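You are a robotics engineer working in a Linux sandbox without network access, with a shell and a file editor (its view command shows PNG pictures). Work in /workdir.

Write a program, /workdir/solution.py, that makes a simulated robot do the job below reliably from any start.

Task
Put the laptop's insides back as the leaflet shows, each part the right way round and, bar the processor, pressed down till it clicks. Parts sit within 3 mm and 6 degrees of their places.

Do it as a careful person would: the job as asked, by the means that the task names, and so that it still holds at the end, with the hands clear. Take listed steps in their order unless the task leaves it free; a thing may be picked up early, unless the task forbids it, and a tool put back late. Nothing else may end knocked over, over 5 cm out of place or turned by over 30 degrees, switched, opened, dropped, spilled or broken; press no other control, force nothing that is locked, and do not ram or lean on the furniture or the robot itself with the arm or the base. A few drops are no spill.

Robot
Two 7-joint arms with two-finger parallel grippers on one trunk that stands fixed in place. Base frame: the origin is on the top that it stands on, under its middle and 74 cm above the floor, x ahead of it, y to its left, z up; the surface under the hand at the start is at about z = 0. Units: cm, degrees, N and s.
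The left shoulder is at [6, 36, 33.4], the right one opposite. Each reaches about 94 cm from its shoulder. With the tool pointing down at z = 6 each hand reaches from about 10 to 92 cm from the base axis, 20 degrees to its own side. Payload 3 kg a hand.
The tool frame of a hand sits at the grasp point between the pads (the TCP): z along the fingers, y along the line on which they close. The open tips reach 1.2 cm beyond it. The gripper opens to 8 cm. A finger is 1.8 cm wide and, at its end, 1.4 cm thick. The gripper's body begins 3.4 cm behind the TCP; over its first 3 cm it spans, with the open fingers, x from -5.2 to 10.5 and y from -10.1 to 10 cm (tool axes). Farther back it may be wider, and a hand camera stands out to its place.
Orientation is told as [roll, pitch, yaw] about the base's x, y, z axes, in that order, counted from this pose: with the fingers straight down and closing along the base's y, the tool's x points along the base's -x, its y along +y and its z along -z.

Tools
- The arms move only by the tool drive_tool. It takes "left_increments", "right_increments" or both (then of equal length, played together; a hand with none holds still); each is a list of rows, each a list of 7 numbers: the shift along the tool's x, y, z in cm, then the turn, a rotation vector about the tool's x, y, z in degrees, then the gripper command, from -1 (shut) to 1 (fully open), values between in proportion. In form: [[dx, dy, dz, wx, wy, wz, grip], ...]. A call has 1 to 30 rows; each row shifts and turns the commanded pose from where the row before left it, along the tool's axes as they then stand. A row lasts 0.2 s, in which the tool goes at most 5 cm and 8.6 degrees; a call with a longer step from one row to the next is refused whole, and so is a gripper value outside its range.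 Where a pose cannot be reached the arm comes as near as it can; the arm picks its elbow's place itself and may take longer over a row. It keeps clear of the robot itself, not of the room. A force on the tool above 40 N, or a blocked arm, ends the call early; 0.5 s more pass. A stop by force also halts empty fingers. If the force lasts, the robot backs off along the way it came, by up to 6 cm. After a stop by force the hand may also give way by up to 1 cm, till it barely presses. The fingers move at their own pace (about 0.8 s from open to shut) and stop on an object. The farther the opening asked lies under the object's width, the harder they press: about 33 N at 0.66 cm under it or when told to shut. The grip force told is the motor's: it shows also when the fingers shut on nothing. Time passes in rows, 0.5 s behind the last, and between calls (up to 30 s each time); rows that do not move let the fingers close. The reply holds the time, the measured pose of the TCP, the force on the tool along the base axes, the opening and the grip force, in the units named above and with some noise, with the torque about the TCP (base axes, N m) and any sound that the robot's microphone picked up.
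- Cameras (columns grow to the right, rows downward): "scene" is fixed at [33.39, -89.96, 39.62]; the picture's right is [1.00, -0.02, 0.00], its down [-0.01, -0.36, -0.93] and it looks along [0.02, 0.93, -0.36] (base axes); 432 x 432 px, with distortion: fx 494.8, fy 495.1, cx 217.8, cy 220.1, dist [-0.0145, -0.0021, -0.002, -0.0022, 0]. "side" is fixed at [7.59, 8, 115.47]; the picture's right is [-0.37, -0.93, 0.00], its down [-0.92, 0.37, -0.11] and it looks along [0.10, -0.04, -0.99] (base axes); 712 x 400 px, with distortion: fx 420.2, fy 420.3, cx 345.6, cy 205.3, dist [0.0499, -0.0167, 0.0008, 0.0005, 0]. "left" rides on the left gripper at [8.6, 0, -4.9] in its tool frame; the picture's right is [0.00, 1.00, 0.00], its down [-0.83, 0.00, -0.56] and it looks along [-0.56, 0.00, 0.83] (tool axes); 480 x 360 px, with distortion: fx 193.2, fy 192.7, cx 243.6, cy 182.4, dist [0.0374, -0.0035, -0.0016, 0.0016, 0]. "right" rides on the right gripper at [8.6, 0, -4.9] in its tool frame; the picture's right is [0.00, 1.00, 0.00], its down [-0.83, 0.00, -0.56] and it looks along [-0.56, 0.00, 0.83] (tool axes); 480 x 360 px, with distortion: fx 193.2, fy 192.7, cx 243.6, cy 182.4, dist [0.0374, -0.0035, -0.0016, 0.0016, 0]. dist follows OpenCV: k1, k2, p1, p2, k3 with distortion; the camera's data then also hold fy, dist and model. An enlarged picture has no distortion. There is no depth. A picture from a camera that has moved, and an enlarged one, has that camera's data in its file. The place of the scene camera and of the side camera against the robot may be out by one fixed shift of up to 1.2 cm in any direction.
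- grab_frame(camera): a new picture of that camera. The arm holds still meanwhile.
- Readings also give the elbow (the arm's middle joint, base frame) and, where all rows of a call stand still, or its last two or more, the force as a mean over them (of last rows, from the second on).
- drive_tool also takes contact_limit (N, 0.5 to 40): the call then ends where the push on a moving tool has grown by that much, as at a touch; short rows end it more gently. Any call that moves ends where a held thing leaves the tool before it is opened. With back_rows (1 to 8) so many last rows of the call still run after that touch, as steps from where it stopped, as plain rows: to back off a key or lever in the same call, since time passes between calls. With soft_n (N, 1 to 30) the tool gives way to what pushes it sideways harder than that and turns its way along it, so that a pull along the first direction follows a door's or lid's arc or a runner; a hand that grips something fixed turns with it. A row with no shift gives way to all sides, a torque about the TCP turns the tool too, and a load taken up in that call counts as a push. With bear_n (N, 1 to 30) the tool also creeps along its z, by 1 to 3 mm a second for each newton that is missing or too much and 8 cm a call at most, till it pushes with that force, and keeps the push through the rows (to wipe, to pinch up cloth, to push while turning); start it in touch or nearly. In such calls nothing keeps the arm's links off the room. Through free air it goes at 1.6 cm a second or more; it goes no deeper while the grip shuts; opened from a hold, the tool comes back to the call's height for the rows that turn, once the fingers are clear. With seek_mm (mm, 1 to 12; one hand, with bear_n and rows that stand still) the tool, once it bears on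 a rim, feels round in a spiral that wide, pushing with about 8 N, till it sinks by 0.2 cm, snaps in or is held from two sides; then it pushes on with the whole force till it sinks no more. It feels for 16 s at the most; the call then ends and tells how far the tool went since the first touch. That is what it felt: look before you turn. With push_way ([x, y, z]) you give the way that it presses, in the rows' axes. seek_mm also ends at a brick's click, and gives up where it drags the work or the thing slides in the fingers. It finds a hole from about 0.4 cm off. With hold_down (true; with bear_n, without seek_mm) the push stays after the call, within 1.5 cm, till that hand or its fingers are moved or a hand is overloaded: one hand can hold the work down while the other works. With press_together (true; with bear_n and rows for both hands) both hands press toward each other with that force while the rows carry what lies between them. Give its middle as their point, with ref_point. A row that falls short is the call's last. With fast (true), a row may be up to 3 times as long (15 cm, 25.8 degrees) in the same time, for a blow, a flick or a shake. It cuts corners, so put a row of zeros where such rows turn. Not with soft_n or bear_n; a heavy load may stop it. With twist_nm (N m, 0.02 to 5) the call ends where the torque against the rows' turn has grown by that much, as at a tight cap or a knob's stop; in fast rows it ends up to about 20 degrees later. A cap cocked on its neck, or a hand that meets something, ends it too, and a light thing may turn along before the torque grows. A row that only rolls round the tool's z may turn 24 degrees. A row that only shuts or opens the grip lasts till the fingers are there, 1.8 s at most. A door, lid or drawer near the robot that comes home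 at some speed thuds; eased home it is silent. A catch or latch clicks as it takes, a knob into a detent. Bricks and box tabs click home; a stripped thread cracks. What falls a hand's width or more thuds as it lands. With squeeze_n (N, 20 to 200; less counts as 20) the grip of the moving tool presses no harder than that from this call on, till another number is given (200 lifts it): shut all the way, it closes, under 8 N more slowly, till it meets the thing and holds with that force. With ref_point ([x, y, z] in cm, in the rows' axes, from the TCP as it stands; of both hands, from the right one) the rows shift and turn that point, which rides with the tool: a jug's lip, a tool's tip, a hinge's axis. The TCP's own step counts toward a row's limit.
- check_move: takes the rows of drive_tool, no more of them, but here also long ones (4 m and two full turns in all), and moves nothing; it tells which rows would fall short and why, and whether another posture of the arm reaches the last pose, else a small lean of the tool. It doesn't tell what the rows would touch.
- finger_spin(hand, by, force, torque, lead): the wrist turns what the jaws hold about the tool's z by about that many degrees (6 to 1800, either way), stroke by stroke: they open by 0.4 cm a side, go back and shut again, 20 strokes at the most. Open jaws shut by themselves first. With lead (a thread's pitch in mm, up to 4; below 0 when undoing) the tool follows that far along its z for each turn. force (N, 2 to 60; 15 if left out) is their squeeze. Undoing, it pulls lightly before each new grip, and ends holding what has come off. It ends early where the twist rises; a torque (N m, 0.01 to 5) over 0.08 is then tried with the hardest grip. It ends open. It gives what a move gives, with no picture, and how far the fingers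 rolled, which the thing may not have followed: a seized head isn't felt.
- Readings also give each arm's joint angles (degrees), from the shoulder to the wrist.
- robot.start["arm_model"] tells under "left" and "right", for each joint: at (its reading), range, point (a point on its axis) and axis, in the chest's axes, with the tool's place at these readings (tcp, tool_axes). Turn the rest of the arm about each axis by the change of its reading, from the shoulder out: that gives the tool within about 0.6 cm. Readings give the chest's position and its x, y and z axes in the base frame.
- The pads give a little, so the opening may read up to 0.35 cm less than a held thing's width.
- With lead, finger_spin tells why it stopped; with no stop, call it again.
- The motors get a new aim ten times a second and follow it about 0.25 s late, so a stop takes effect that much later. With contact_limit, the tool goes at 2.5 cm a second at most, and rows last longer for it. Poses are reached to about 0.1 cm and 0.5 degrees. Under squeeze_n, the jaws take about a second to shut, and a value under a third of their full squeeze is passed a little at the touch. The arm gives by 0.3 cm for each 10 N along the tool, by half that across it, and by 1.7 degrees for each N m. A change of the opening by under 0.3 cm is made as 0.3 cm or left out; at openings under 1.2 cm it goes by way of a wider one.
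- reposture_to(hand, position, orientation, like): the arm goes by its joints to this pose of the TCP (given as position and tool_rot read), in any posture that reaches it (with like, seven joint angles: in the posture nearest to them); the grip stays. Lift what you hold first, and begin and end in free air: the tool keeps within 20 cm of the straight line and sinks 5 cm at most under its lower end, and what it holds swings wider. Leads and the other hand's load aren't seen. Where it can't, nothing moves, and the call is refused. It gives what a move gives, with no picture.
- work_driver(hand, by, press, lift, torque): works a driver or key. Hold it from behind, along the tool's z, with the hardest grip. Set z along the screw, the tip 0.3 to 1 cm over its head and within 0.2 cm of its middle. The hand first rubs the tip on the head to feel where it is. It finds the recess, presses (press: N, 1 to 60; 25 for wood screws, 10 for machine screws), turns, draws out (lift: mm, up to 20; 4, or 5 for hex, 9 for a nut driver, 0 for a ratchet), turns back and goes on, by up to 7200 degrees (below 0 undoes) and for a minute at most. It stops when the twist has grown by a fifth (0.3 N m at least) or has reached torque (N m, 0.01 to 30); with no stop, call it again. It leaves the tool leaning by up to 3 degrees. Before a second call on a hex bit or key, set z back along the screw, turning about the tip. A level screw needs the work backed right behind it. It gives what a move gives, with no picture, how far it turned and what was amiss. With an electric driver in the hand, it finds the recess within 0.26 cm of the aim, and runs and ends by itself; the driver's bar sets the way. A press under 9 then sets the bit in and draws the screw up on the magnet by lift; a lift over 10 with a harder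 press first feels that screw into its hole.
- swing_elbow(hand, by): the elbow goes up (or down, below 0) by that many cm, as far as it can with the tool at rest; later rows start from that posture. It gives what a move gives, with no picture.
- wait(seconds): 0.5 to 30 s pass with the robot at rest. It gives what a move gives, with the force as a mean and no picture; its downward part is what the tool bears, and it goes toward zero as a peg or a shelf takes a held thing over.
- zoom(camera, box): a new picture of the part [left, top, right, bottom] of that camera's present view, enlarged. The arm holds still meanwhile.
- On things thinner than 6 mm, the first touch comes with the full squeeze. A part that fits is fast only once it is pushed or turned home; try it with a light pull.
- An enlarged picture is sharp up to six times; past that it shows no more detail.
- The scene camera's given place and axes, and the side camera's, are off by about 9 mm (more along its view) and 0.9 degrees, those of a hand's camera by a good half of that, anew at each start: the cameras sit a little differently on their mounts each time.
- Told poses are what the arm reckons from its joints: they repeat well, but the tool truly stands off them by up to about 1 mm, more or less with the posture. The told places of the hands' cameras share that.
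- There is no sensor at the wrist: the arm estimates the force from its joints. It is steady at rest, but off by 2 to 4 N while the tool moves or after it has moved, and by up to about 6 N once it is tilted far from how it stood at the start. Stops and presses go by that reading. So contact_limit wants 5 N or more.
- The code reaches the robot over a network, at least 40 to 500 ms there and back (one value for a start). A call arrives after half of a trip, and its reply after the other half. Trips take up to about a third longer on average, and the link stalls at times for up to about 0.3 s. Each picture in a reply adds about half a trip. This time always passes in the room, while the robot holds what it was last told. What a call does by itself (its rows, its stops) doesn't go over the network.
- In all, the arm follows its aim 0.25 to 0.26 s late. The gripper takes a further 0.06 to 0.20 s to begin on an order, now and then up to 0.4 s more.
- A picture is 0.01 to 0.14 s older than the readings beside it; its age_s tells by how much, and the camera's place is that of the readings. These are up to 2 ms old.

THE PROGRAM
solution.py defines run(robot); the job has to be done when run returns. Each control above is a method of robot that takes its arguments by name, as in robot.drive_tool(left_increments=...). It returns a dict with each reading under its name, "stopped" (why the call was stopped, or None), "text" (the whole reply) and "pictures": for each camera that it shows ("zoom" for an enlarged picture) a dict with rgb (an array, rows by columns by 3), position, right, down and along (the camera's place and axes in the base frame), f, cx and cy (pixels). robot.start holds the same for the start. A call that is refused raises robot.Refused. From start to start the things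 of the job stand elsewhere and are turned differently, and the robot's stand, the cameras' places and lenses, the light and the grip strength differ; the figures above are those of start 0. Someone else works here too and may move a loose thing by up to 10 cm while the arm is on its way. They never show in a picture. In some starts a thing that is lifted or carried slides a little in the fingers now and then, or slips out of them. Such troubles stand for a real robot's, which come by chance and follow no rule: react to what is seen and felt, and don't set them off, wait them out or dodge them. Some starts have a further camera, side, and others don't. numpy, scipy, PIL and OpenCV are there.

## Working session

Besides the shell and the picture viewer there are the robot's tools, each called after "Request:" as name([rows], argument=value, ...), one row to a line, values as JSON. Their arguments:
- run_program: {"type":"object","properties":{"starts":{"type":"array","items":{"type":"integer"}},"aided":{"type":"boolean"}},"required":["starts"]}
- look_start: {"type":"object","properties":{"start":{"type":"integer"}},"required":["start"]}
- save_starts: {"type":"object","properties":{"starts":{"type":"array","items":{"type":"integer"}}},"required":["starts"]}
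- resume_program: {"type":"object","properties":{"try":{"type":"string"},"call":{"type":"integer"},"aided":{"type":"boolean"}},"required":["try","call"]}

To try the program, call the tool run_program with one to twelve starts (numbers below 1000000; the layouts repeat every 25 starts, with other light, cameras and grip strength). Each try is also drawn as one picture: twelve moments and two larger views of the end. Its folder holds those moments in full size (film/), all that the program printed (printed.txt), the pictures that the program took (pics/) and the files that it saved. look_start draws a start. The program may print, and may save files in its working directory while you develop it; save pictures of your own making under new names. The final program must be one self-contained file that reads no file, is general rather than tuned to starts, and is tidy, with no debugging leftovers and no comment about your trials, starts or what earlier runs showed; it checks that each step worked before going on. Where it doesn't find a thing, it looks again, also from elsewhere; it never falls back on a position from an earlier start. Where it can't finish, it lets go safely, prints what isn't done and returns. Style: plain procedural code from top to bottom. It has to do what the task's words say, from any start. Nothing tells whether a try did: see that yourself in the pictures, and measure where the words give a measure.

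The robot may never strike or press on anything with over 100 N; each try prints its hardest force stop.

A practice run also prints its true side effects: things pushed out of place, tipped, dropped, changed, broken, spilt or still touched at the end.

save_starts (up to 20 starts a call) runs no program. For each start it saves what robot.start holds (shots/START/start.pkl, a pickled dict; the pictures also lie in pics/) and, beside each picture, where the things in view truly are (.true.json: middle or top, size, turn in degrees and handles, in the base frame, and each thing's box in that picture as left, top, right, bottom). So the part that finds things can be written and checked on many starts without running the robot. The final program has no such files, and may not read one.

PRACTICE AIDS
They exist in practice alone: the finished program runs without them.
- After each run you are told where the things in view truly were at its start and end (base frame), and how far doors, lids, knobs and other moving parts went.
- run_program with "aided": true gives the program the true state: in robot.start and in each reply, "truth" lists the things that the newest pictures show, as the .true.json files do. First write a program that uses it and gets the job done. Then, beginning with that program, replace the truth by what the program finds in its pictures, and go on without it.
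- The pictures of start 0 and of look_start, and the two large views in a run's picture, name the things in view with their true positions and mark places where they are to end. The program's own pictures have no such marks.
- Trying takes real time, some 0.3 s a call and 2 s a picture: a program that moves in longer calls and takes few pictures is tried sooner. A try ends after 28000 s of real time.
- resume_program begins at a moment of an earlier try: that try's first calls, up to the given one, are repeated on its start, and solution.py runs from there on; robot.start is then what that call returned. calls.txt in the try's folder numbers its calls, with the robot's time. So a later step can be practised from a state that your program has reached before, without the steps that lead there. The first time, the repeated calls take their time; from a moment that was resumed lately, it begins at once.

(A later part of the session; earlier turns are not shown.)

```bash
cd /workdir && cat src/j_survey.py src/f_find.py
```

```text
# ---------------------------------------------------------------- looking for the case and the parts

def furnish(case, leaflet=None):
    """Enters the case, and the things that stand round it, into the map. Till it is found, the leaflet gets ample room."""
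    ROOM.frame = shift(*case[:2, 3]) @ turn(z=heading_of(case @ DOWN)[0])
    stands = [ROOM.frame @ shift(x, 16.5) for x in (-4.5, 4.5)] if leaflet is None else [leaflet]
    ROOM.tall = [(shape(ROBOT_BODY), np.eye(4)), (shape(SURROUNDINGS), ROOM.frame), *[(shape([joined(*LEAFLET)]), pose) for pose in stands]]
    ROOM.fixed[:] = 0
    for body, pose in [*ROOM.tall, (shape(CASE + MATS), ROOM.frame)]:
        stamp(ROOM.fixed, body, pose)


def find_leaflet():
    """The pose of the leaflet's stand, from pictures of its lower corners, or None."""
    body = shape(LEAFLET)
    views = [view for x in (-23, 23) for view in views_of(apply(ROOM.frame, [x, 15, LEVEL]), 32, 36)]
    for view in views:
        view.hiding = view.hiding[:1]
    poses = [fit(body, ROOM.frame @ shift(x, 18.3) @ turn(z=yaw), views, [1, 1, 0.01, 0.01, 0.01, 2], (1.5, 0.8, 0.4))
             for x in (-4, -2, 0, 2, 4) for yaw in (-3, 0, 3)]
    best = max(poses, key=lambda pose: edge_score(body, pose, views, 0.15))
    return best if edge_score(body, best, views, 0.15) > 0.3 else None


def find_case():
    case = BASES["case"]
    stamp(ROOM.fixed, shape(ROBOT_BODY), np.eye(4))
    use("right")
    for y in (-8, 8, -26):
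        target = np.array([36, y, LEVEL])
        if not gets_to("right", aimed_at(target, 42, 0, 24)):
            continue
        view = picture_of("right", target, 80)
        poses = [fit(case, pose, [view], [0.5, 0.5, 0.5, 1, 1, 1], (1.5, 1.0, 0.5))
                 for _, pose in likely_poses(view, pattern_of(case, np.eye(4), 0.4), 360, 3)]
        poses = [pose @ turn(z=yaw) for pose in poses for yaw in (0, 180)]
        best = max(poses, key=lambda pose: evidence(case, pose, [view]))
        if evidence(case, best, [view]) > 0.25:
            return best
    raise Trouble("the case was not found")


def calibrate(hand, rough):
    """Looks at the case from several sides, to learn where it is and how this hand's camera sits and sees."""
    case, maps, middle, pairs = BASES["case"], height_maps(), apply(rough, [0, 0, 1.2]), []
    for distance in (22, 26, 30):
        use(hand)
        for yaw, pitch, sidestep in ((-80, 30, 0), (-80, 0, 0), (0, 4, -9), (0, 4, 9), (0, 30, 9), (0, 30, -9), (80, 30, 0), (80, 4, 0)):
            pose = aimed_at(middle, distance, bearing(hand, middle) - SIDE[hand] * yaw, pitch) @ shift(y=sidestep)
            if within_reach(hand, pose, maps) and gets_to(hand, pose, maps):
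                pairs.append([picture_of(hand, apply(rough, [x, 0, 1.2]), 26) for x in (-8, 8)])
        if len(pairs) > 4:
            ROOM.case[hand], views = calibrate_mount(hand, case, rough, pairs), sum(pairs, [])
            own, seen = face_colours(case, ROOM.case[hand], views)
            WHITE_BALANCE[hand] *= 0.92 * np.array(GREY) / np.median(seen[np.all(own == GREY, axis=1)], axis=0)
            if edge_score(case, ROOM.case[hand], views) > 0.42:
                return views
    raise Trouble(f"the {hand} camera does not see the case clearly")


def known_things(kind):
    """Maps their heights and, from 0 to 1, how far they could pass for a part of this kind."""
    taken = np.zeros(MAP_SIZE, np.float32)
    stamp(taken, shape([solid for solid in CASE if solid[1] == STEEL] + [box(-100, -51, -40, 40, 0, 1, None)]), ROOM.frame)
    for part in ROOM.parts:
        if part.pose is not None:
            stamp(taken, shape(BOARD[1:2]) if part.name == "main board" else part.kind.body, raised(part.pose, 1))
    taken = np.maximum(0.5 * (taken > 0), 0.25 * kind.plain * (ROOM.fixed > 0.9))
    return Record(heights=height_maps().plain, taken=cv2.dilate(np.float32(taken), np.ones((5, 5))))


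def recognise(parts, views, together=False):
    """Searches the views for these parts, the large ones first. Those that are not seen are left without a pose."""
    for part in parts:
        part.pose = None
    for kind in sorted(KINDS, key=lambda kind: (kind.plain, -kind.size)):
        wanted = [part for part in parts if part.kind is kind]
        if not wanted or not views:
            continue
        known, found = known_things(kind), []
        for rests, enough in ((UPRIGHT, 0.5 + 0.1 * kind.plain), (kind.rests, 0.35), (UPSIDE_DOWN, 0)):
            found = distinct(kind, found + sightings(kind, views, rests, known, together))
            if sum(sighting.score > enough for sighting in found) >= len(wanted):
                break
        found = [sighting for sighting in found if sighting.score > 0.16]
        for part, sighting in zip(wanted, found):
            part.pose, part.doubt = sighting.pose, sighting.doubt
        if len(views) > 2:
            kind.leads = found[len(wanted):len(wanted) + 4]


def survey(round_number):
    """Looks all over the table for the loose parts, in each round from other places."""
    views, sway = [], (0, 8, -8)[round_number % 3]
    for row, across in enumerate((-44, -27, -9, 9, 27, 44)[::SIDE[ROBOT.busy]]):
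        for x in (12, 33, 55)[::1 if row % 2 else -1]:
            spots = np.array([(x + dx, ROOM.frame[1, 3] - across + sway + dy, LEVEL) for dx in range(-10, 11, 2) for dy in range(-10, 11, 2)])
            spots = spots[height_at(cv2.dilate(ROOM.fixed, np.ones((61, 61))), spots) < 2.5]
            if len(spots):
                target = min(spots, key=lambda spot: np.hypot(spot[0] - x, spot[1] - ROOM.frame[1, 3] + across - sway))
                views += views_of(target, 35, 45, turned=5 * sway)
    recognise([part for part in ROOM.parts if not part.seated], views)


def levelled(kind, pose, views):
    """The pose set level on the ground below it, if that suits the views as well."""
    axis = np.abs(pose[2, :3]).argmax()
    up = pose[:3, axis] * np.sign(pose[2, axis])
    level = about_middle(kind, pose, turn(*np.degrees(np.cross(up, UP))))
    ground = np.percentile(height_at(ROOM.fixed, apply(level, kind.points)), 70)
    rise = ground - apply(level, kind.body.corners)[:, 2].min()
    if up[2] < 0.99 or ground > 1 or abs(rise) > 0.25:
        return pose
    level = fit(kind.body, raised(level, rise), views, [0.2, 0.2, 0.005, 0.02, 0.02, 3], (0.15, 0.1))
    return level if evidence(kind.body, level, views) > 0.87 * evidence(kind.body, pose, views) else pose


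def ranked_fits(kind, starts, views):
    """The poses that suit the views near each of these rough ones, the best first.

    Every spot that looks wrong counts against a pose, and every mark that shows where it should counts for it.
    """
    found = []
    for start in starts:
        doubt = doubt_about(start, shift(*apply(start, kind.middle)), np.array([0.25, 0.25, 0.25, 8, 8, 5]))
        pose = fit(kind.body, start, views, doubt, (0.6, 0.4, 0.25, 0.15, 0.1))
        own, seen = face_colours(kind.body, pose, views)
        alike = likeness(seen, own) / (len(own) + 1)
        marks = min(alike[np.any(own != kind.body.colours[0], axis=1)].sum(), 0.04)
        merit = edge_score(kind.body, pose, views, 0.05) * alike.sum() ** 6 * (1 + 5 * marks) * odds(kind, pose)
        found.append(Record(pose=pose, merit=merit))
    return sorted(found, key=lambda fitted: -fitted.merit)


def twin_poses(kind, pose, views):
    """The poses in which the part has much the same outline as in this one; those that suit the views best come first."""
    found = []
    for _ in range(2):
        twins = ranked_fits(kind, [pose @ twin for twin in kind.twins], views)[:4]
        leans = [about_middle(kind, twin.pose, turn(x, y)) for twin in twins for x, y in ((12, 0), (-12, 0), (0, 12), (0, -12))]
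        found = sorted(found + twins + ranked_fits(kind, leans, views), key=lambda fitted: -fitted.merit)
        pose = found[0].pose
    return [fitted.pose for fitted in found]


def examine(part):
    """Measures the part's pose from two close pictures, or from four if it lies oddly. Tells whether it is there."""
    kind, place, turned = part.kind, middle_of(part), 60 * (len(part.kind.refuted) % 3)
    views = views_of(place, 13 + kind.size / 2, 1.3 * kind.size + 5, (-0.3, 0.3), turned=turned)
    if not views:
        part.pose = None
        return False
    best = fit(kind.body, part.pose, views, part.doubt, (0.6, 0.4, 0.25, 0.15, 0.1))
    if credit(kind, best, views) < 0.5:
        recognise([part], views, together=True)
        if part.pose is not None:
            best = max(best, fit(kind.body, part.pose, views, part.doubt, (0.15, 0.1)), key=lambda pose: credit(kind, pose, views))
    rivals = []
    if credit(kind, best, views) > 0.22 and (credit(kind, best, views) < 0.45 or tilt_of(best) > 45):
        views += views_of(apply(best, kind.middle), 13 + kind.size / 2, 1.3 * kind.size + 5, (-0.4, 0.4), turned=turned - 90)
        best, *rivals = twin_poses(kind, best, views)
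    part.pose = levelled(kind, best, views)
    part.doubt = doubt_about(part.pose, shift(*middle_of(part)), np.array([0.15, 0.15, 0.15, 3, 3, 3]))
    if any(credit(kind, pose, views) > (0.41 if kind.plain else 0.3) for pose in [part.pose, *rivals[:15]]):
        return True
    kind.refuted.append(place)
    part.pose = None
    return False


def is_found(part):
    """Examines the part's supposed place, and then other places where one of its kind may have shown."""
    while part.pose is None or not examine(part):
        if not part.kind.leads:
            return False
        lead = part.kind.leads.pop(0)
        part.pose, part.doubt = lead.pose, lead.doubt
    return True


def locate(part):
    """Finds the part: where it was last seen, else near there, else anywhere on the table."""
    if part.pose is not None:
        place = middle_of(part)
        if examine(part):
            return
        recognise([part], views_of(place, 30, 38))
    for round_number in range(1, 6):
        if is_found(part):
            return
        if round_number < 5:
            survey(round_number)
    raise Trouble(f"the {part.name} was not found")
# ---------------------------------------------------------------- searching pictures for shapes

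LEVEL, MARGIN = 1.0, 60


def from_above(view, cell):
    """The part of the table that the view shows, laid flat."""
    if cell not in view.flattened:
        x, y = np.mgrid[-2:70:cell, -78:66:cell]
        points = np.stack([x, y, np.full_like(x, LEVEL)], -1)
        rows, columns = np.nonzero(in_picture(view, project(view, points)))
        points = points[rows.min():rows.max() + 1, columns.min():columns.max() + 1]
        pixel = np.linalg.norm(points.mean((0, 1)) - camera_of(view)[:3, 3]) / view.f
        coarse = points[::3, ::3]
        seen = unhidden(view, coarse.reshape(-1, 3)).reshape(coarse.shape[:2])
        seen = seen.repeat(3, 0).repeat(3, 1)[:points.shape[0], :points.shape[1]]
        view.flattened[cell] = Record(rgb=colours_at(view, project(view, points), 0.4 * cell / pixel), seen=seen, cell=cell,
                                      origin=points[0, 0].copy(), layers={})
    return view.flattened[cell]


def layer(flat, key):
    """How well, in per cent, each spot shows a colour, or an edge in one of eight directions."""
    if key not in flat.layers:
        if isinstance(key, tuple):
            response = cv2.dilate(np.float32(likeness(flat.rgb, np.float32(key))), np.ones((2, 2)))
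        else:
            level = np.log(flat.rgb + 25)
            slope = np.sum((cv2.Sobel(level, -1, 0, 1) + 1j * cv2.Sobel(level, -1, 1, 0)) ** 2, axis=-1) / 16
            slope /= np.abs(slope) + 0.1 ** 2
            response = np.maximum(np.real(slope * np.exp(-1j * key * np.pi / 4)), 0) ** 3 / (np.abs(slope) ** 2 + 1e-6)
            response = cv2.dilate(np.float32(response), np.ones((3, 3)))
            response = response - 0.5 * cv2.blur(response, (11, 11))
        flat.layers[key] = np.pad(np.int8(np.where(flat.seen, 100 * response, 25)), MARGIN, constant_values=25)
    return flat.layers[key]


def pattern_of(body, rest, cell):
    """Edge points and colour spots of the body, as it looks from above when it lies in the rest pose."""
    eye = apply(inverse(rest), [0, 0, 200.0])
    edges = outline(body, eye, cell, cell / 2)
    chosen = np.searchsorted(np.cumsum(edges.weight), np.linspace(0, edges.weight.sum(), 50)[1:-1])
    along = edges.along[chosen] @ rest[:3, :3].T
    rays = RANDOM.uniform(body.low, body.high, (800, 3)) - eye
    depth, faces = cast(body, eye, rays)
    colours = np.nan_to_num(np.where(faces[:, None] >= 0, body.colours[faces], 0))
    spots = apply(rest, eye + rays * np.minimum(depth, 2)[:, None])
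    patches = [(tuple(colour), spots[np.all(colours == colour, axis=1)]) for colour in np.unique(colours, axis=0) if colour.any()]
    patches = [(colour, found[:int(np.sqrt(len(found)) * 0.8)]) for colour, found in patches if len(found) > 12]
    points = apply(rest, edges.points[chosen])
    return Record(points=points, normals=np.arctan2(along[:, 1], along[:, 0]) + np.pi / 2, patches=patches, rest=rest,
                  radius=np.linalg.norm(points[:, :2], axis=1).max(), height=points[:, 2].mean(), cell=cell)


def likely_poses(view, pattern, period, count):
    """The best places and turns for the pattern in the view, with their scores."""
    flat = from_above(view, pattern.cell)
    rows, columns = flat.seen.shape
    sight = flat.origin + flat.cell * np.r_[np.argwhere(flat.seen | ~flat.seen.any()).mean(0), 0] - camera_of(view)[:3, 3]

    def mean_response(keys, points):
        cells = np.round((points - np.outer(points[:, 2] - pattern.height, sight / sight[2])) / flat.cell).astype(int) + MARGIN
        total = np.zeros((rows, columns), np.int16)
        for key, (i, j, _) in zip(keys, cells.tolist()):
            total += layer(flat, key)[i:i + rows, j:j + columns]
        return np.maximum(total, 0) / np.float32(100 * len(cells))

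    best, best_yaw = np.zeros((rows, columns), np.float32), np.zeros((rows, columns))
    for yaw in np.linspace(0, period, int(period / min(15, np.degrees(2.4 * flat.cell / pattern.radius))) + 1, endpoint=False):
        directions = np.round((pattern.normals + np.radians(yaw)) * 8 / np.pi).astype(int) % 8
        score = mean_response(directions.tolist(), apply(turn(z=yaw), pattern.points))
        for colour, spots in pattern.patches:
            score *= mean_response([colour] * len(spots), apply(turn(z=yaw), spots)) ** (2 / len(pattern.patches))
        best_yaw[score > best] = yaw
        best = np.maximum(best, score)
    peaks = np.argwhere(flat.seen & (best == cv2.dilate(best, np.ones((9, 9)))))
    peaks = peaks[np.argsort(-best[tuple(peaks.T)])[:count]]
    return [(float(best[i, j]), shift(*(flat.origin + [flat.cell * i, flat.cell * j, -pattern.height]))
             @ turn(z=best_yaw[i, j]) @ pattern.rest) for i, j in peaks]


def settled(kind, pose, view, heights):
    """The pose slid along the line of sight till the part rests on what is known to be below it."""
    sight = pose[:3, 3] - camera_of(view)[:3, 3]
    for _ in range(2):
        points = apply(pose, kind.points)
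        ground = height_at(heights, points)
        pose = shift(*sight / sight[2] * (np.percentile(ground * (ground < 4), 70) - points[:, 2].min())) @ pose
    return pose


def sighting_doubt(kind, pose, view):
    """Covariance of a pose that is known from one view alone."""
    sight = unit(pose[:3, 3] - camera_of(view)[:3, 3])
    lean = min(40 / kind.size, 10)
    doubt = doubt_about(pose, shift(*apply(pose, kind.middle)), np.array([0.2, 0.2, 0.1, lean, lean, 5]))
    doubt[:3, :3] += 0.35 ** 2 * np.outer(sight, sight)
    return doubt


def refutals(kind, place):
    """How often a part of this kind was taken to be at the place and was not there."""
    return sum(np.linalg.norm((place - other)[:2]) < 1.5 for other in kind.refuted)


def odds(kind, pose):
    """0 to 1: whether a part is likely to lie so."""
    place, ground = apply(pose, kind.middle), height_at(ROOM.fixed, apply(pose, kind.points))
    buried = place[2] + 0.1 < np.median(ground * (ground < 1.8)) or np.mean(ground > place[2] + 0.6) > 0.15
    return 0.85 ** (tilt_of(pose) > 45) * 0.3 ** buried * 0.9 ** refutals(kind, place)


def credit(kind, pose, views):
    return evidence(kind.body, pose, views) * odds(kind, pose)


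def sightings(kind, views, rests, known, together=False):
    """Poses in which the views may show a part of this kind, among the things that are known."""
    def novelty(pose):
        place = apply(pose, kind.middle)
        return (1 - height_at(known.taken, place)) * 0.65 ** refutals(kind, place)

    proposals = []
    for rest in rests:
        pattern = pattern_of(kind.body, rest @ shift(*-kind.middle), 0.2 if kind.size < 7 else 0.35)
        period = kind.period if tilt_of(rest) < 1 else 360
        poses = [(score, settled(kind, pose, view, known.heights), view)
                 for view in views for score, pose in likely_poses(view, pattern, period, 6)]
        poses.sort(key=lambda proposal: -proposal[0] * novelty(proposal[1]))
        proposals += poses[:(3 if together else 10 if len(rests) == 1 else 5) * len(kind.seats)]
    found = []
    for _, pose, view in proposals:
        doubt, used = sighting_doubt(kind, pose, view), views if together else [view]
        pose = fit(kind.body, pose, used, doubt, (0.7, 0.4, 0.25, 0.15) if together else (0.7, 0.4, 0.25))
        found.append(Record(pose=pose, place=apply(pose, kind.middle), doubt=doubt, score=credit(kind, pose, used) * novelty(pose)))
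    return found


def distinct(kind, found):
    """The surest of the sightings in each place, leaving out the parts of this kind that are known."""
    kept, places = [], [middle_of(part) for part in ROOM.parts if part.kind is kind and part.pose is not None]
    for sighting in sorted(found, key=lambda sighting: -sighting.score):
        if all(np.linalg.norm((sighting.place - place)[:2]) > 0.4 + kind.size / 5 for place in places):
            kept.append(sighting)
            places.append(sighting.place)
    return kept
```

```bash
cd /workdir && ls -d runs/*start18 runs/*start118 runs/*start418; grep -n "^leaflet" runs/*start18/log.txt runs/*start118/log.txt runs/*start418/log.txt; for r in runs/*start18 runs/*start118; do echo $r; grep -A12 "^LID HINGE" $r/log.txt 2>/dev/null | cut -c1-170 | head -40; done; sed -n 1,24p runs/038_start418/log.txt | cut -c1-150
```

```text
runs/011_start18
runs/031_start18
runs/032_start118
runs/037_start418
runs/038_start418
runs/031_start18/log.txt:3:leaflet [63 78s] [-1.85 18.3 ] yaw 90 0.5567284131921102
runs/032_start118/log.txt:3:leaflet [63 76s] [-0.8  18.33] yaw 90 0.5117218036619645
runs/037_start418/log.txt:3:leaflet [63 84s] [-1.27 18.28] yaw 90 0.5520469070234342
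runs/038_start418/log.txt:3:leaflet [79 105s] [-1.29 18.27] yaw 91 0.5407452245970769
runs/011_start18
runs/031_start18
runs/032_start118
calib [37 37s] right [36.42 -6.    0.  ] yaw -90 tilt 0 [0.92 0.93 0.92]
calib [71 83s] left [36.44 -6.02  0.  ] yaw -90 tilt 0 [0.89 0.86 0.82]
leaflet [79 105s] [-1.29 18.27] yaw 91 0.5407452245970769
   recognise [135 170s] 18 views cpu 24 
      main board [50.31 27.19  1.61] yaw 170 tilt 0 
      processor [ 28.45 -24.27   0.39] yaw 8 tilt 7 
      cooling fan [30.36 21.83  0.93] yaw -107 tilt 1 
      heat sink [40.67 42.83  1.19] yaw 163 tilt 1 
      coin cell [ 39.12 -38.83   0.95] yaw 10 tilt 1 
      radio card [ 31.42 -34.68   1.02] yaw -89 tilt 4 
      memory stick [ 24.67 -40.2    1.03] yaw -90 tilt 1 
      memory stick [ 24.6  -29.98   0.96] yaw -90 tilt 0 
      lid hinge [ 26.42 -51.47   0.61] yaw 25 tilt 2 
      lid hinge [ 43.11 -24.01   0.65] yaw -0 tilt 3 
      port board [ 31.42 -41.41   1.21] yaw -91 tilt 1 
      power jack [16.21 11.88  0.76] yaw 158 tilt 83 
      speaker [ 38.89 -32.63   1.39] yaw 90 tilt 2 
      speaker [ 38.85 -27.45   1.43] yaw 90 tilt 2 
      flat battery [  9.67 -16.55   0.29] yaw -82 tilt 0 
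      hard drive [14.07  0.1   0.41] yaw 24 tilt 1
  examine [143 205s] processor right True [ 28.55 -24.38   0.81] yaw 6 tilt 15 ev 0.67 
MAIN BOARD [143 205s]
  examine [151 218s] main board left True [50.34 27.23  1.67] yaw 170 tilt 0 ev 0.54 
  plan [151 218s] main board left SEAT w 2.97 [-0.44  1.23  1.31] pitch 0 depth 1.01 drop 0.00 spread 0.9 cost 0.0
```

```bash
cd /workdir && cat src/e_room.py; sed -n 50,82p src/b_models.py; cat v/jk.py
```

```text
# ---------------------------------------------------------------- the room, and moving through it

CELL, CORNER, MAP_SIZE = 0.1, np.array([-20.0, -100.0]), (1150, 1950)
ROOM = Record(fixed=np.zeros(MAP_SIZE, np.float32), tall=[], frame=None, case={}, parts=[])


def stamp(heights, body, pose):
    """Raises the height map to the top of the body."""
    planes = body.planes @ inverse(pose)
    for index, (corners, _) in enumerate(body.solids):
        cells = (apply(pose, corners)[:, :2] - CORNER) / CELL
        (x0, y0), (x1, y1) = np.clip([cells.min(0), cells.max(0) + 2], 0, MAP_SIZE).astype(int)
        x, y = CORNER[0] + CELL * np.arange(x0, x1)[:, None], CORNER[1] + CELL * np.arange(y0, y1)
        top, bottom = np.inf, -np.inf
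        for a, b, c, d in planes[body.owner == index]:
            level = -(a * x + b * y + d - 0.03 * np.hypot(a, b)) / (c if abs(c) > 1e-6 else 1e-6)
            top, bottom = (np.minimum(top, level), bottom) if c > -1e-6 else (top, np.maximum(bottom, level))
        heights[x0:x1, y0:y1] = np.maximum(heights[x0:x1, y0:y1], np.where(top > bottom, top, 0))


def height_maps(without=None):
    """The heights of all that is known: as they are, and widened by margins."""
    heights = ROOM.fixed.copy()
    for part in ROOM.parts:
        if part.pose is not None and part is not without:
            stamp(heights, part.kind.body, part.pose)
    return Record(plain=heights, **{name: cv2.dilate(heights, np.ones((cells, cells)))
                                    for name, cells in (("sharp", 3), ("roomy", 7), ("wide", 21))})


def height_at(heights, points):
    cells = np.clip((points[..., :2] - CORNER) / CELL + 0.5, 0, np.array(MAP_SIZE) - 1).astype(int)
    return heights[cells[..., 0], cells[..., 1]]


def room_below(heights, pose, points):
    points = apply(pose, points)
    return float(np.min(points[:, 2] - height_at(heights, points)))


def skin(solids, spacing):
    """Points all over the outside of the solids."""
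    found = []
    for corners, _ in solids:
        for a, b, c in corners[ConvexHull(corners).simplices]:
            count = int(np.linalg.norm([a - b, b - c, c - a], axis=1).max() / spacing) + 2
            u, v = np.mgrid[:count + 1, :count + 1].reshape(2, -1, 1) / count
            found.append((a + u * (b - a) + v * (c - a))[(u + v)[:, 0] < 1.001])
    found = np.concatenate(found)
    return found[np.unique(np.round(found / spacing * 1.2), axis=0, return_index=True)[1]]


FINGER = [joined(box(-0.75, 0.75, 0, 1.4, 1.2, TIP, None), box(-0.9, 0.9, 0, 1.4, -1.0, 1.1, None)),
          joined(box(-0.9, 0.9, 0.8, 1.4, -1.1, -1.0, None), box(-1.05, 1.05, 1.0, 2.7, -3.4, -2.8, None))]
PALM = [joined(box(-1.4, 1.4, -9.8, 9.8, -3.5, -3.4, None), box(-3.1, 3.1, -10.3, 10.3, -12.5, -9, None)),
        box(-5.6, -3, -1.8, 1.8, -11.5, -6, None),
        joined(*[box(x, x + 0.1, -1.5, 1.5, z, z + 0.1, None) for x, z in ((10.5, -5.8), (12.5, -9), (7.6, -7.2), (3, -13))]),
        disc(0, 0, 6.5, -26, -12, None)]
FINGER_POINTS = np.r_[skin(FINGER, 0.25), FINGER[0][0]]
PALM_POINTS = skin(PALM, 1.5)


def finger_points(opening):
    one = FINGER_POINTS + [0, opening / 2, 0]
    return np.r_[one, one * [1, -1, 1]]


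def hand_shape(opening):
    fingers = [((corners + [0, opening / 2, 0]) * [1, side, 1], None) for corners, _ in FINGER for side in (-1, 1)]
    return shape(fingers + PALM[:1])


def outer_points(hand):
    """Points on the hand and on what it holds, in the tool frame."""
    points = np.r_[PALM_POINTS, finger_points(ROBOT.opening[hand])[::12]]
    load = ROBOT.held[hand]
    return points if load is None else np.r_[points, apply(load.part.in_hand, load.part.kind.points)]


def heading_of(pose):
    """The tool's turn about the upright, and its lean apart from that turn."""
    lean = pose @ DOWN
    yaw = np.degrees(np.arctan2(lean[1, 0] - lean[0, 1], lean[0, 0] + lean[1, 1]))
    return yaw, rotation_of(turn(z=-yaw) @ lean)


def way_across(hand, start, goal, roll, band):
    """Poses from start to goal that keep off the shoulder, within a band of x and within the wrist's range."""
    ends = np.array([start[:3, 3], goal[:3, 3]])
    (yaw, lean), (last_yaw, last_lean) = heading_of(start), heading_of(goal)
    spin = bearing(hand, ends[1]) - bearing(hand, ends[0]) + SIDE[hand] * (roll - ROBOT.now[hand + "_joint angles"][6])
    spin += (last_yaw - yaw - spin + 180) % 360 - 180
    radii = np.linalg.norm((ends - shoulder(hand))[:, :2], axis=1)
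    count = int(max(1, np.ceil(np.linalg.norm(ends[1] - ends[0]) / 4), np.ceil(max(abs(spin), *np.abs(last_lean - lean)) / 7.5)))
    poses = []
    for share in np.linspace(0, 1, count + 1):
        place = ends[0] + share * (ends[1] - ends[0])
        outward = (place - shoulder(hand)) * [1, 1, 0]
        least = min(radii[0] + share * (radii[1] - radii[0]), 34)
        x, y, _ = shoulder(hand) + unit(outward) * max(np.linalg.norm(outward), least)
        poses.append(shift(np.clip(x, *band), y, place[2]) @ turn(z=yaw + share * spin) @ turn(*(lean + share * (last_lean - lean))) @ DOWN)
    return [*between(start, poses[0]), *poses, *between(goal, poses[-1])[::-1]]


def between(start, end):
    count = int(np.ceil(gap(end, start)[0] / 4 - 0.01))
    return [nudged(start, difference(end, start) * index / count) for index in range(count)]


def raised(pose, by):
    return shift(z=by) @ pose


def arrived(hand, goal):
    distance, angle = gap(tool_pose(hand), goal)
    return distance < 0.7 and angle < 3


def clear_ways(hand, goal, roll, maps):
    """Ways to above the goal that keep clear of all that is known and stay as low as they can: one in each band of x."""
    start, points = tool_pose(hand), outer_points(hand)
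    if room_below(maps.wide, raised(start, 4), points) < 0:
        steps = [shift(*apply(turn(z=angle), [1.5, 0, 1])) @ start for angle in range(0, 360, 45)]
        start = max(steps, key=lambda pose: room_below(maps.wide, pose, points))
    for lowest, band in [(3, (-9, 90)), (3, (22, 52)), (3, (30, 45)), (3, (36, 38)), (17, (36, 38))]:
        way = way_across(hand, start, goal, roll, band)
        lifts = np.array([max(0, lowest - pose[2, 3], 1.9 - room_below(maps.wide, pose, points)) for pose in way])
        steps = np.abs(np.subtract.outer(*[np.arange(len(way))] * 2))
        lifts = np.max(lifts - 2.5 * np.maximum(steps - 1, 0), axis=1)
        if lifts.max() < 26:
            yield [raised(pose, lift) for pose, lift in zip(way, lifts)]


def stretch(hand, maps):
    """Takes the hand into free air and the arm into its easiest posture."""
    free = pointing((40, 28 * SIDE[hand], 32), 0)
    joints = posture(hand, free).joints
    call("swing_elbow", hand=hand, by=25)
    way = next(clear_ways(hand, free, joints[6], maps), None)
    if way is None or drive(hand, *way, free) or gap(tool_pose(hand), free)[0] > 12:
        raise Trouble(f"the {hand} hand cannot get into free air")
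    try:
        call("reposture_to", hand=hand, position=free[:3, 3].tolist(), orientation=[0, 0, 0], like=joints.tolist())
    except ROBOT.api.Refused:
        raise Trouble(f"the {hand} arm cannot take up its posture")


def travel(hand, goal, maps=None, onward=()):
    """Goes up, across and down to the goal, if the arm can go on from there to the onward poses."""
    maps, stance = maps or height_maps(), posture(hand, goal)
    if stance is None:
        raise Trouble(f"the {hand} hand cannot reach {goal[:3, 3].round()}")
    for stretched in (False, True):
        way = next((way for way in clear_ways(hand, goal, stance.joints[6], maps) if in_reach(hand, [*way, goal, *onward])), None)
        if way or stretched:
            break
        stretch(hand, maps)
    if way is None:
        raise Trouble(f"the {hand} hand has no way to {goal[:3, 3].round()}")
    rise = difference(goal, way[-1])[2]
    stopped = drive(hand, *way, *[raised(goal, height) for height in (1.5, 0) if height <= abs(rise)])
    if not stopped and not arrived(hand, goal):
        stopped = drive(hand, goal, pace=2)
    if stopped or not arrived(hand, goal):
        raise Trouble(f"the {hand} hand did not get to {goal[:3, 3].round()}: {stopped or 'it fell short'}")


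def gets_to(hand, goal, maps=None):
    try:
        travel(hand, goal, maps)
    except Trouble:
        return False
    return True


def park(hand):
    rest = pointing((36, 62 * SIDE[hand], 36), 40 * SIDE[hand])
    if gap(tool_pose(hand), rest)[0] > 3:
        travel(hand, rest)


def use(hand):
    """Takes the other hand out of the way and unwinds this arm."""
    ROBOT.busy = hand
    park(HANDS[hand == "right"])
    if is_twisted(hand):
        stretch(hand, height_maps())


def aimed_at(target, distance, yaw, pitch):
    """The tool pose whose camera sees the target from that distance, clear of the fingers."""
    pose = pointing((0, 0, 0), yaw, pitch)
    sight = apply(pose, [-np.sin(np.radians(28)), 0, np.cos(np.radians(28))])
    return shift(*(target - distance * sight - apply(pose, CAMERA[:3, 3]))) @ pose


def within_reach(hand, pose, maps, clearance=2.0):
    return room_below(maps.wide, pose, outer_points(hand)) > clearance and posture(hand, pose)


def line_is_free(maps, eye, target):
    points = target + np.linspace(0.2, 1, 30)[:, None] * (eye - target)
    return bool(np.all(points[:, 2] > height_at(maps.plain, points)))


def vantage(hand, target, distance, maps, sidesteps=(0,), leaning=28, turned=0):
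    """Tool poses, side by side, from which to look at the target; None if there are none."""
    choices = sorted((abs(pitch - leaning) / 12 + abs(yaw - turned) / 50, yaw, pitch)
                     for yaw in range(-150, 181, 30) for pitch in (28, 16, 40, 4, 52, -8, 64, -20))
    for _, yaw, pitch in choices:
        middle = aimed_at(target, distance, bearing(hand, target) + yaw, pitch)
        poses = [middle @ shift(y=sidestep) for sidestep in sidesteps]
        stances = [line_is_free(maps, (pose @ CAMERA)[:3, 3], target) and within_reach(hand, pose, maps) for pose in poses]
        if all(stance and stance.strain < 1.5 for stance in stances):
            return poses
    return None


def picture_of(hand, target, width):
    view = look(hand, target, width)
    view.hiding = [(hand_shape(ROBOT.now[hand + "_grip_width"]), tool_pose(hand)), *ROOM.tall]
    return view


def hand_for(place):
    """The hand in use, unless the place lies well on the other hand's side."""
    return ROBOT.busy if SIDE[ROBOT.busy] * place[1] > -np.clip(0.6 * place[0], 8, 20) else HANDS[ROBOT.busy == "right"]


def views_of(target, distance, width, sidesteps=(0,), **preferences):
    """Pictures of a place from about that distance; none if no hand gets there."""
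    maps, nearer = height_maps(), hand_for(target)
    for hand in (nearer, HANDS[nearer == "right"]):
        ROBOT.opening[hand] = 8
        for extra in (0, 5, 12):
            poses = vantage(hand, target, distance + extra, maps, np.multiply(sidesteps, distance + extra), **preferences)
            if not poses:
                continue
            try:
                use(hand)
                views = []
                for pose in poses:
                    travel(hand, pose, maps)
                    views.append(picture_of(hand, target, width))
                return views
            except Trouble:
                continue
    return []
         *[disc(-4.84 + x, 1.63, 0.17, 0.13, 1.75, GOLD) for x in (-2.5, 2.5)],
         *seat(-4.84, 1.63, 3.5, 3.5, 0.13, 0.52, 0.8, CREAM), *seat(4.57, 2.93, 6.8, 3.0, 0.13, 0.52, 0.8, PAD),
         *seat(4.57, -2.67, 6.8, 3.0, 0.13, 0.52, 0.8, PAD), *seat(-6.03, -3.48, 3.0, 2.7, 0.13, 0.52, 0.8, PAD),
         *seat(-1.26, -3.57, 2.0, 2.0, 0.13, 0.52, 0.8, PAD)]
CASE = [slab(0, 0, 34.4, 23.9, 0, 0.92, BLUE), prism(rounded(32, 22, 1.0), 0.92, 1.2, GREY),
        *[slab(0, side * 10.89, 30, 0.22, 1.2, 1.7, GREY) for side in (-1, 1)],
        *[slab(side * 15.89, 0, 0.22, 20, 1.2, 1.7, GREY) for side in (-1, 1)],
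        *[slab(x, y, 0.9, 0.9, 1.2, 1.7, None) for x in (-15.5, 15.5) for y in (-10.5, 10.5)],
        *[disc(x, y, 0.3, 0.92, 1.02, STEEL) for x in (-16.6, 16.6) for y in (-11.38, 11.38)],
        *[slab(x, -2.7, 1.4, 1.8, 0.92, 1.9, STEEL) for x in (-16.37, 16.37)],
        *[disc(x, y, radius, 1.2, top, GOLD) for x, y in ((-6.41, 9.33), (9.35, 4.83), (1.77, 0.14))
          for radius, top in ((0.42, 1.5), (0.18, 2.1))],
        *[slab(1.45 + x, 4.75 + y, 0.8, 0.8, 1.2, 1.5, GREY) for x, y in ((-7.5, -4.5), (7.5, -4.5), (0, 0), (7.5, 4.5))],
        *seat(-12.6, 9.37, 3.2, 1.4, 1.2, 1.28, 1.68, PAD), *seat(13.15, 9.37, 3.2, 1.4, 1.2, 1.28, 1.68, PAD),
        *seat(-12.2, 2.0, 5.6, 5.6, 1.2, 1.28, 1.68, PAD), *seat(14.55, 5.58, 1.6, 1.4, 1.2, 1.28, 1.68, PAD),
        *seat(13.95, 0.78, 2.8, 4.0, 1.2, 1.28, 1.68, PAD), *seat(-14.28, -6.78, 1.8, 4.8, 1.2, 1.28, 1.68, PAD),
        *seat(14.28, -6.78, 1.8, 4.8, 1.2, 1.28, 1.68, PAD), *seat(-8.12, -6.28, 7.8, 5.4, 1.2, 1.28, 1.68, PAD),
        *seat(4.47, -6.28, 15, 5.4, 1.2, 1.28, 1.68, PAD)]
CASE_EDGE, TRAY_EDGE = np.array([16.0, 11.0]), np.array([17.2, 11.95])
MATS = [slab(-30.8, 0.5, 24, 29.5, 0, 0.2, PINK), slab(30.8, 0.5, 24, 29.5, 0, 0.2, PINK),
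        slab(-23.5, -1.3, 4.4, 2.3, 0.2, 1.6, PINK),
        *[slab(x, y, width, depth, 0.2, 0.8, PINK) for x, y, width, depth in (
            (-29.5, 9.4, 14.4, 8.5), (-38.6, -1.35, 1.1, 1.1), (-33.65, -10.55, 6.4, 4.8), (-23.5, -10.55, 5, 5),
            (28, 10.95, 14.4, 4.75), (21.5, 2.5, 1.15, 4.2), (26.75, 2.5, 1.15, 4.2), (33, 2.5, 1.1, 2.65),
            (38, 2.5, 1.1, 2.65), (22.2, -5.1, 2.9, 2.9), (28.95, -5.1, 2.45, 2.15), (35.5, -5.1, 2.25, 3.4),
            (41, -5.1, 1.35, 1.35), (23.9, -11.85, 6.2, 2.4), (34.1, -11.85, 6.2, 2.4))]]
LEAFLET = [(np.r_[box(-21, 21, 0, 0.35, 0, 0.2, None)[0], box(-21, 21, 15, 15.35, 25.3, 25.5, None)[0]], PAPER),
           box(-21, 21, 0.3, 19.8, 0, 0.25, PAPER)]
SURROUNDINGS = [joined(box(52.5, 85, 18, 38, 0, 0.4, None), box(52.5, 85, 33, 38, 25, 26, None)),  # the other kit
                box(48.6, 85, -14.3, -6.5, 0, 2.4, None), box(53.3, 85, 9.3, 16, 0, 2.4, None), box(59, 85, -7, 10, 0, 4, None),
                box(-100, 100, 36, 60, 0, 150, None)]  # wall
ROBOT_BODY = [*[disc(6, y, 7.6, 0, 45, None) for y in (-36, 36)], *[box(-10, 7.5, y - 9.6, y + 9.6, 0, 2, None) for y in (-36, 36)],
              *[box(-10, 5, y - 8, y + 8, 0, 14, None) for y in (-36, 36)], box(-10, 7, -6.5, 6.5, 0, 12, None), disc(0, 0, 5, 0, 120, None)]
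exec(open('/workdir/v/ex.py').read().split('\nif __na'+'me__')[0])
import os
def cams(run):
    for tag,name,n,pose,views in stream(run):
        if tag=='case': use_view(views[0])
        if tag=='leaflet': break
def pic(run,n,hand,w=8):
    Z=[int(l.split()[0]) for l in open('/workdir/runs/%s/calls.txt'%run) if 'zoom' in l]; n=sorted(int(os.path.basename(f).split('_')[0]) for f in glob.glob('/workdir/runs/%s/pics/*_zoom.json'%run))[Z.index(n)]
    d=json.load(open('/workdir/runs/%s/pics/%03d_zoom.json'%(run,n))); d['rgb']=cv2.imread('/workdir/runs/%s/pics/%03d_zoom.png'%(run,n))[:,:,::-1]
    v=view_of(d,hand); v.hiding=[(hand_shape(w),v.told@inverse(CAMERA)),*ROOM.tall]; return v
def pp(p): return None if p is None else '%s yaw %.0f tilt %.0f'%(p[:3,3],heading_of(p@DOWN)[0],tilt_of(p))
def detail(K,p,views):
    own,seen=face_colours(K.body,p,views); al=likeness(seen,own)
    return 'mid %s x%s z%s edge %.2f col %.2f cred %.2f '%(apply(p,K.middle),p[:3,0].round(1),p[:3,2].round(1),edge_score(K.body,p,views,0.05),colour_score(K.body,p,views),credit(K,p,views))+' '.join('%d:%.2f(%d)'%(c[0],al[np.all(own==c,1)].mean(),np.all(own==c,1).sum()) for c in np.unique(own,axis=0))
if __name__=='__main__':
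    run='035_start310'; setup(run); cams(run); K=kind('power jack'); ims=[]
    for ns,place in (((735,738,744,747),(29.2,21.95,0.7)),((768,771),(46.8,43.8,0.8)),((783,786),(46.8,43.8,0.8)),((717,720,723,726),(31.3,22.3,0.9))):
        views=[pic(run,n,'left') for n in ns]
        starts=[shift(*place)@turn(z=dy)@turn(*v)@shift(*-K.middle) for v in Rotation.create_group("O").as_rotvec(degrees=True) for dy in (-8,8)]
        R=ranked_fits(K,starts,views); print(ns)
        for p in R[:6]: print('  ',detail(K,p,views))
        ims+=[overlay(K.body,R[0],v,1.0) for v in views]
    tile(ims,4,'/tmp/a.png')
```

View /workdir/runs/038_start418/film.png

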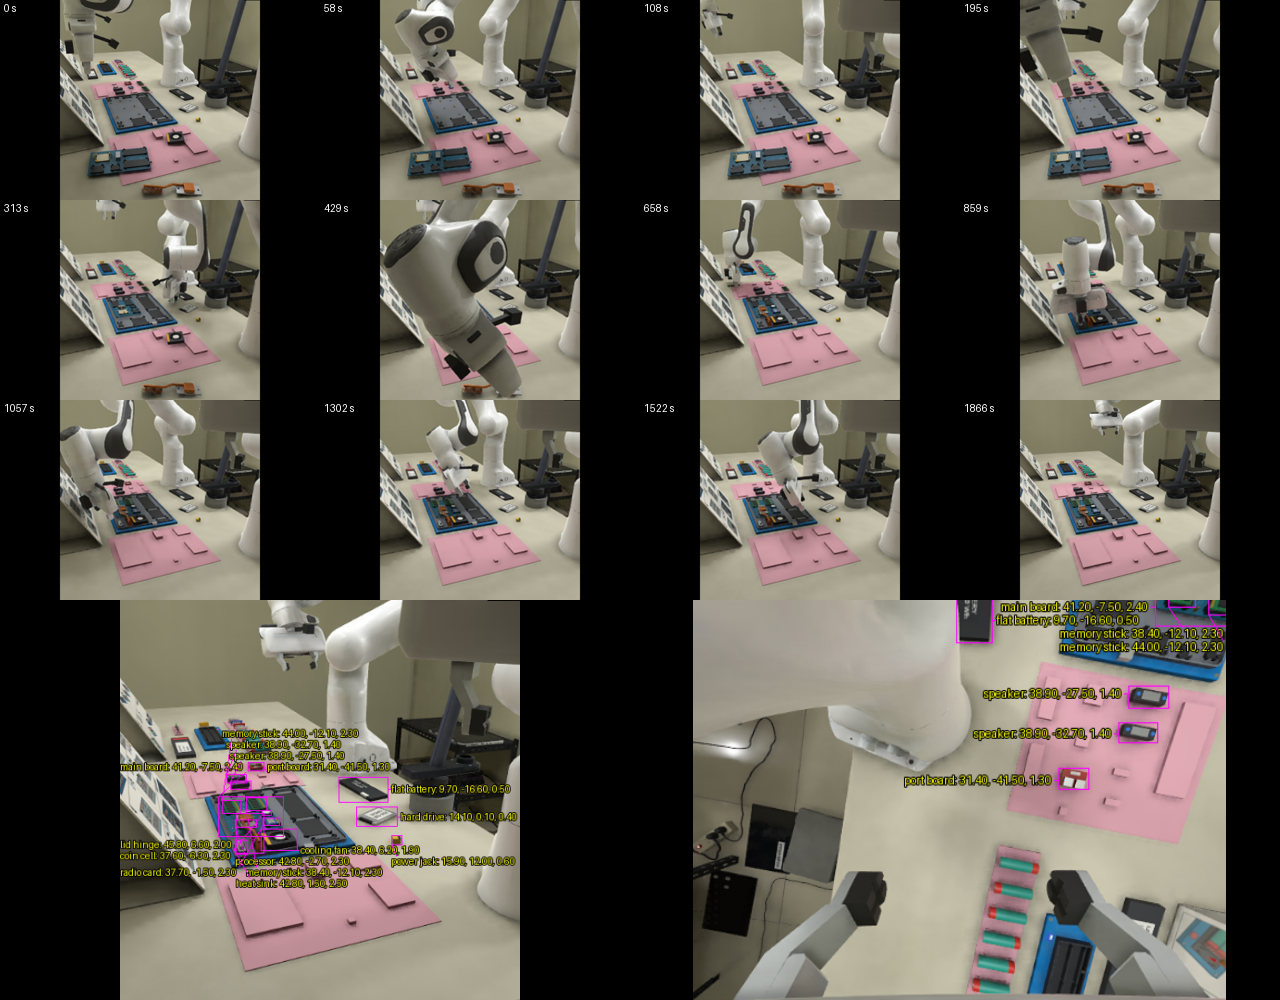

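```bash
cd /workdir && cat v/ex.py | head -50; cat v/plan2.py | head -60; cat src/d_arm.py
```

```text
# python3 v/ex.py RUN tag name from_call [count]  -> /tmp/a.png
exec(open('/workdir/v/dev.py').read())
def stream(run):
    fh=open('/workdir/runs/%s/kept.pkl'%run,'rb')
    while True:
        try: yield pickle.load(fh)
        except Exception: return
def setup(run):
    leaf=None
    for tag,name,n,pose,views in stream(run):
        if tag=='case': ROOM.case[name]=pose
        if tag=='leaflet': leaf=pose; break
    furnish(nudged(ROOM.case["left"], difference(ROOM.case["right"], ROOM.case["left"]) / 2),leaf); ROOM.parts=[new_part(k,s) for k in KINDS for s in k.seats]; ROBOT.busy='right'
if __name__=='__main__':
    run,tag0,name0,n0=sys.argv[1:5]; cnt=int(sys.argv[5]) if len(sys.argv)>5 else 3; ims=[]; k=0
    for tag,name,n,pose,views in stream(run):
        if tag==tag0 and name0 in name and n>=int(n0) and k<cnt:
            k+=1
            for d in views:
                v=use_view(d); body=shape(LEAFLET) if tag=='leaflet' else kind(name).body
                im=overlay(body,pose,v,1.0) if pose is not None else np.ascontiguousarray(v.rgb[::-1,::-1,::-1])
                cv2.putText(im,'%d'%n,(5,20),0,0.7,(0,0,255),2); ims.append(im)
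    tile(ims,3 if len(ims)!=4 else 2,'/tmp/a.png')
exec(open('/workdir/v/wedge0.py').read().split("\nif __name__")[0].replace('{1:-1,','{**CY,1:-1,'))
CY={0:4,6:-16,7:-6,10:4,11:-16,13:-16,14:-16,18:-6,21:-6,22:-16,23:-16}
for n in map(int,sys.argv[1:]):
    if n in TR: scene(n)
    else: rough_scene(n)
    ROBOT.now={}; print('L',n,ROOM.frame[:2,3], n in TR)
    for p in ROOM.parts:
        if p.pose is not None and not (p.name=='processor' and is_caught(p)):
            t=time.time(); maps=height_maps(p); g=ways_to_pick(p,maps); a=plan_to_seat(p,g,maps)
            b=plan_aside(p,g,maps) if not a or a.cost>7 else None
            if not a or a.cost>7:
                c=None if a or b else plan_to_slide(p,maps)
                print('    ',p.name,middle_of(p),'tilt %.0f'%tilt_of(p.pose),len(g),a and (a.hand,a.grip.pitch,'%.1f'%a.cost),'aside',b and (b.hand,b.grip.pitch,'%.1f'%b.cost,round(tilt_of(b.goal))),'slide',c and (c.hand,round(heading_of(c.tool)[1][1]),c.step[:2,3],'%.1f'%c.cost),[o.name for o in neighbours(p)] if not (a or b) else '','%.0fs'%(time.time()-t),flush=True)
        p.pose=seat_poses('left',p)[0]; p.seated=True
# ---------------------------------------------------------------- the arms

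HANDS = ("right", "left")
SIDE = {"right": -1, "left": 1}
JOINT_RANGE = np.array([[-164, 164], [-99, 99], [-164, 164], [6, 174], [-164, 164], [-33, 179], [-209, 119]])
TIP = 1.24  # from the grasp point to the fingertips
CAMERA = np.array([[0, -0.83, -0.56, 8.6], [1, 0, 0, 0], [0, -0.56, 0.83, -4.9], [0, 0, 0, 1]])
DOWN = turn(y=180)
KEEP_OFF = np.array([(0, -6, -5.4, 13.8), (0, 6, -5.4, 13.8), (-1.5, 0, -5.3, 13.8), (8.8, 0, -5.5, 11.2), (0, 0, -22, 15.1)])
ROBOT = Record(api=None, now=None, busy=None, opening={"left": 8.0, "right": 8.0}, held={"left": None, "right": None},
               clicks=0, popped=False)


class Trouble(Exception):
    """A step did not go as it should."""


def call(control, **arguments):
    reply = getattr(ROBOT.api, control)(**arguments)
    if "time_s" in reply and "left_position" in reply:
        ROBOT.now = reply
    heard = " ".join(line for line in reply["text"].splitlines() if line.startswith("heard"))
    ROBOT.clicks += "snap" in heard or "click" in heard
    ROBOT.popped |= "pop" in heard
    return reply


def tool_pose(hand):
    pose = shift(*ROBOT.now[hand + "_position"])
    pose[:3, :3] = Rotation.from_euler("xyz", ROBOT.now[hand + "_tool_rot"], degrees=True).as_matrix()
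    return pose @ DOWN


def pointing(place, yaw, pitch=0.0):
    """Tool pose with the fingers down; pitch swings them toward the camera's side."""
    return shift(*place) @ turn(z=yaw) @ turn(y=pitch) @ DOWN


def shoulder(hand):
    return np.array([6.0, 36.0 * SIDE[hand], 33.4])


def bearing(hand, place):
    return np.degrees(np.arctan2(*(place - shoulder(hand))[1::-1]))


def signed_angle(a, b, axis):
    return np.degrees(np.arctan2(dot(np.cross(a, b), axis), dot(a, b)))


def off_body(hand, points):
    """How far each point is from the arms' feet and from the trunk, which the hand may come nearer to."""
    posts = ((6, 36 * SIDE[hand], 1), (6, -36 * SIDE[hand], 0), (0, 0, 5.5))
    return np.min([np.hypot(points[:, 0] - x, points[:, 1] - y) + leeway for x, y, leeway in posts], axis=0)


def posture(hand, pose):
    """The easiest elbow-up posture that reaches the tool pose, or None."""
    base, mirror = shoulder(hand), -SIDE[hand]
    x, y, z = pose[:3, :3].T
    roll = np.arange(-200, 111, 5.0)
    outward = np.outer(-np.cos(np.radians(roll)), x) + np.outer(np.sin(np.radians(mirror * roll)), y)
    wrist = pose[:3, 3] - 20.7 * z - 8.8 * outward
    wrist_axis = np.cross(outward, z)
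    span = np.linalg.norm(base - wrist, axis=1)
    home = (base - wrist) / span[:, None]
    upper, fore = np.hypot(31.6, 8.25), np.hypot(38.4, 8.25)
    upper_crank, fore_crank = np.arctan2(8.25, 31.6), np.arctan2(8.25, 38.4)
    flat = home - dot(home, wrist_axis)[:, None] * wrist_axis
    with np.errstate(invalid="ignore", divide="ignore"):
        bend = np.pi + upper_crank + fore_crank - np.arccos((upper ** 2 + fore ** 2 - span ** 2) / (2 * upper * fore))
        opening = np.arccos((fore ** 2 + span ** 2 - upper ** 2) / (2 * fore * span)) + fore_crank
        cosine = (np.cos(opening) / np.linalg.norm(flat, axis=1))[:, None]
        back = unit(flat) * cosine + np.cross(wrist_axis, unit(flat)) * np.sqrt(1 - cosine ** 2)
        elbow_axis = unit(np.cross(home, back))
        elbow = wrist + 38.4 * back - 8.25 * np.cross(elbow_axis, back)
        rising = unit(elbow - base) * np.cos(upper_crank) - np.cross(elbow_axis, unit(elbow - base)) * np.sin(upper_crank)
        facing = unit(np.cross(elbow_axis, UP) * [1, 1, 0])
        lean = np.sign(dot(rising, facing))[:, None]
        heading = unit(lean * rising * [1, 1, 0] + 0.02 * facing)
        joints = np.c_[mirror * np.degrees(np.arctan2(heading[:, 1], heading[:, 0])),
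                       lean[:, 0] * np.degrees(np.arccos(rising[:, 2])),
                       mirror * signed_angle(np.cross(UP, heading), elbow_axis, rising), np.degrees(bend),
                       mirror * signed_angle(elbow_axis, wrist_axis, -back), signed_angle(-back, z, wrist_axis), roll]
    margin = np.minimum(joints - JOINT_RANGE[:, 0], JOINT_RANGE[:, 1] - joints)
    swing = np.degrees(np.abs(np.arcsin(elbow_axis[:, 2])))
    strain = swing / 25 + 2 * np.sum(np.maximum(0, 1 - margin / 22) ** 2, axis=1) + np.maximum(0, 75 - joints[:, 3]) / 20
    possible = (margin.min(1) > 3) & (joints[:, 3] > 45) & (swing < 35) & (wrist[:, 2] > 9) & (off_body(hand, wrist) > 16)
    room = np.min(off_body(hand, apply(pose, KEEP_OFF[:, :3])) - KEEP_OFF[:, 3])
    if not possible.any() or room < -0.2:
        return None
    best = np.argmin(np.where(possible, strain, np.inf))
    return Record(joints=joints[best], elbow=elbow[best], wrist=wrist[best], strain=strain[best] + max(0, 1.2 - room))


def is_twisted(hand):
    """Whether the arm has wound itself into a posture that limits its reach."""
    joints = ROBOT.now[hand + "_joint angles"]
    return abs(joints[0]) > 125 or abs(joints[2]) > 80


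def rows_along(hand, start, poses, pace=4.5, swing=8.0):
    rows = []
    for goal in poses:
        distance, angle = gap(goal, start)
        if distance < 0.01 and angle < 0.05 and (rows or goal is not poses[-1]):
            continue
        count = int(max(1, np.ceil(distance / pace), np.ceil(angle / swing)))
        step = difference(goal, start) / count
        for _ in range(count):
            rows.append([*map(float, np.r_[step[:3] @ start[:3, :3], step[3:] @ start[:3, :3]]), ROBOT.opening[hand] / 4 - 1])
            start = nudged(start, step)
    return rows


def drive(hand, *poses, pace=4.5, **options):
    """Moves the tool straight through the poses. Tells why it was stopped, if it was."""
    rows = rows_along(hand, tool_pose(hand), poses, pace)
    for first in range(0, len(rows), 30):
        stopped = call("drive_tool", **{hand + "_increments": rows[first:first + 30]}, **options)["stopped"]
        if stopped:
            return stopped
    return None


def in_reach(hand, poses):
    """Asks the robot whether the tool can go straight through these poses from where it is."""
    picked = [poses[index] for index in np.unique(np.round(np.linspace(0, len(poses) - 1, 30)).astype(int))]
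    rows = rows_along(hand, tool_pose(hand), picked, pace=400, swing=360)
    text = call("check_move", **{hand + "_increments": rows})["text"]
    if "no clear posture" in text:
        raise Trouble(f"the {hand} hand cannot reach {poses[-1][:3, 3].round()}")
    return "every row is in reach" in text


def set_fingers(hand, opening, **options):
    ROBOT.opening[hand] = float(np.clip(opening, 0, 8))
    call("drive_tool", **{hand + "_increments": [[0, 0, 0, 0, 0, 0, ROBOT.opening[hand] / 4 - 1]]}, **options)
    return ROBOT.now[hand + "_grip_width"]


def look(hand, target, width):
    """An enlarged picture that takes in about that many cm round the target."""
    local = apply(inverse(tool_pose(hand) @ CAMERA), target)
    half = int(np.clip(97 * width / max(local[2], 1) * np.linalg.norm(local) / max(local[2], 1), 40, 236)) // 4 * 4
    extent = np.array([half, half * 3 // 4])
    middle = np.clip([242, 181] + 193 * local[:2] / max(local[2], 1), extent, [480, 360] - extent).astype(int)
    reply = call("zoom", camera=hand, box=[*map(int, middle - extent), *map(int, middle + extent)])
    return view_of(reply["pictures"]["zoom"], hand)
```

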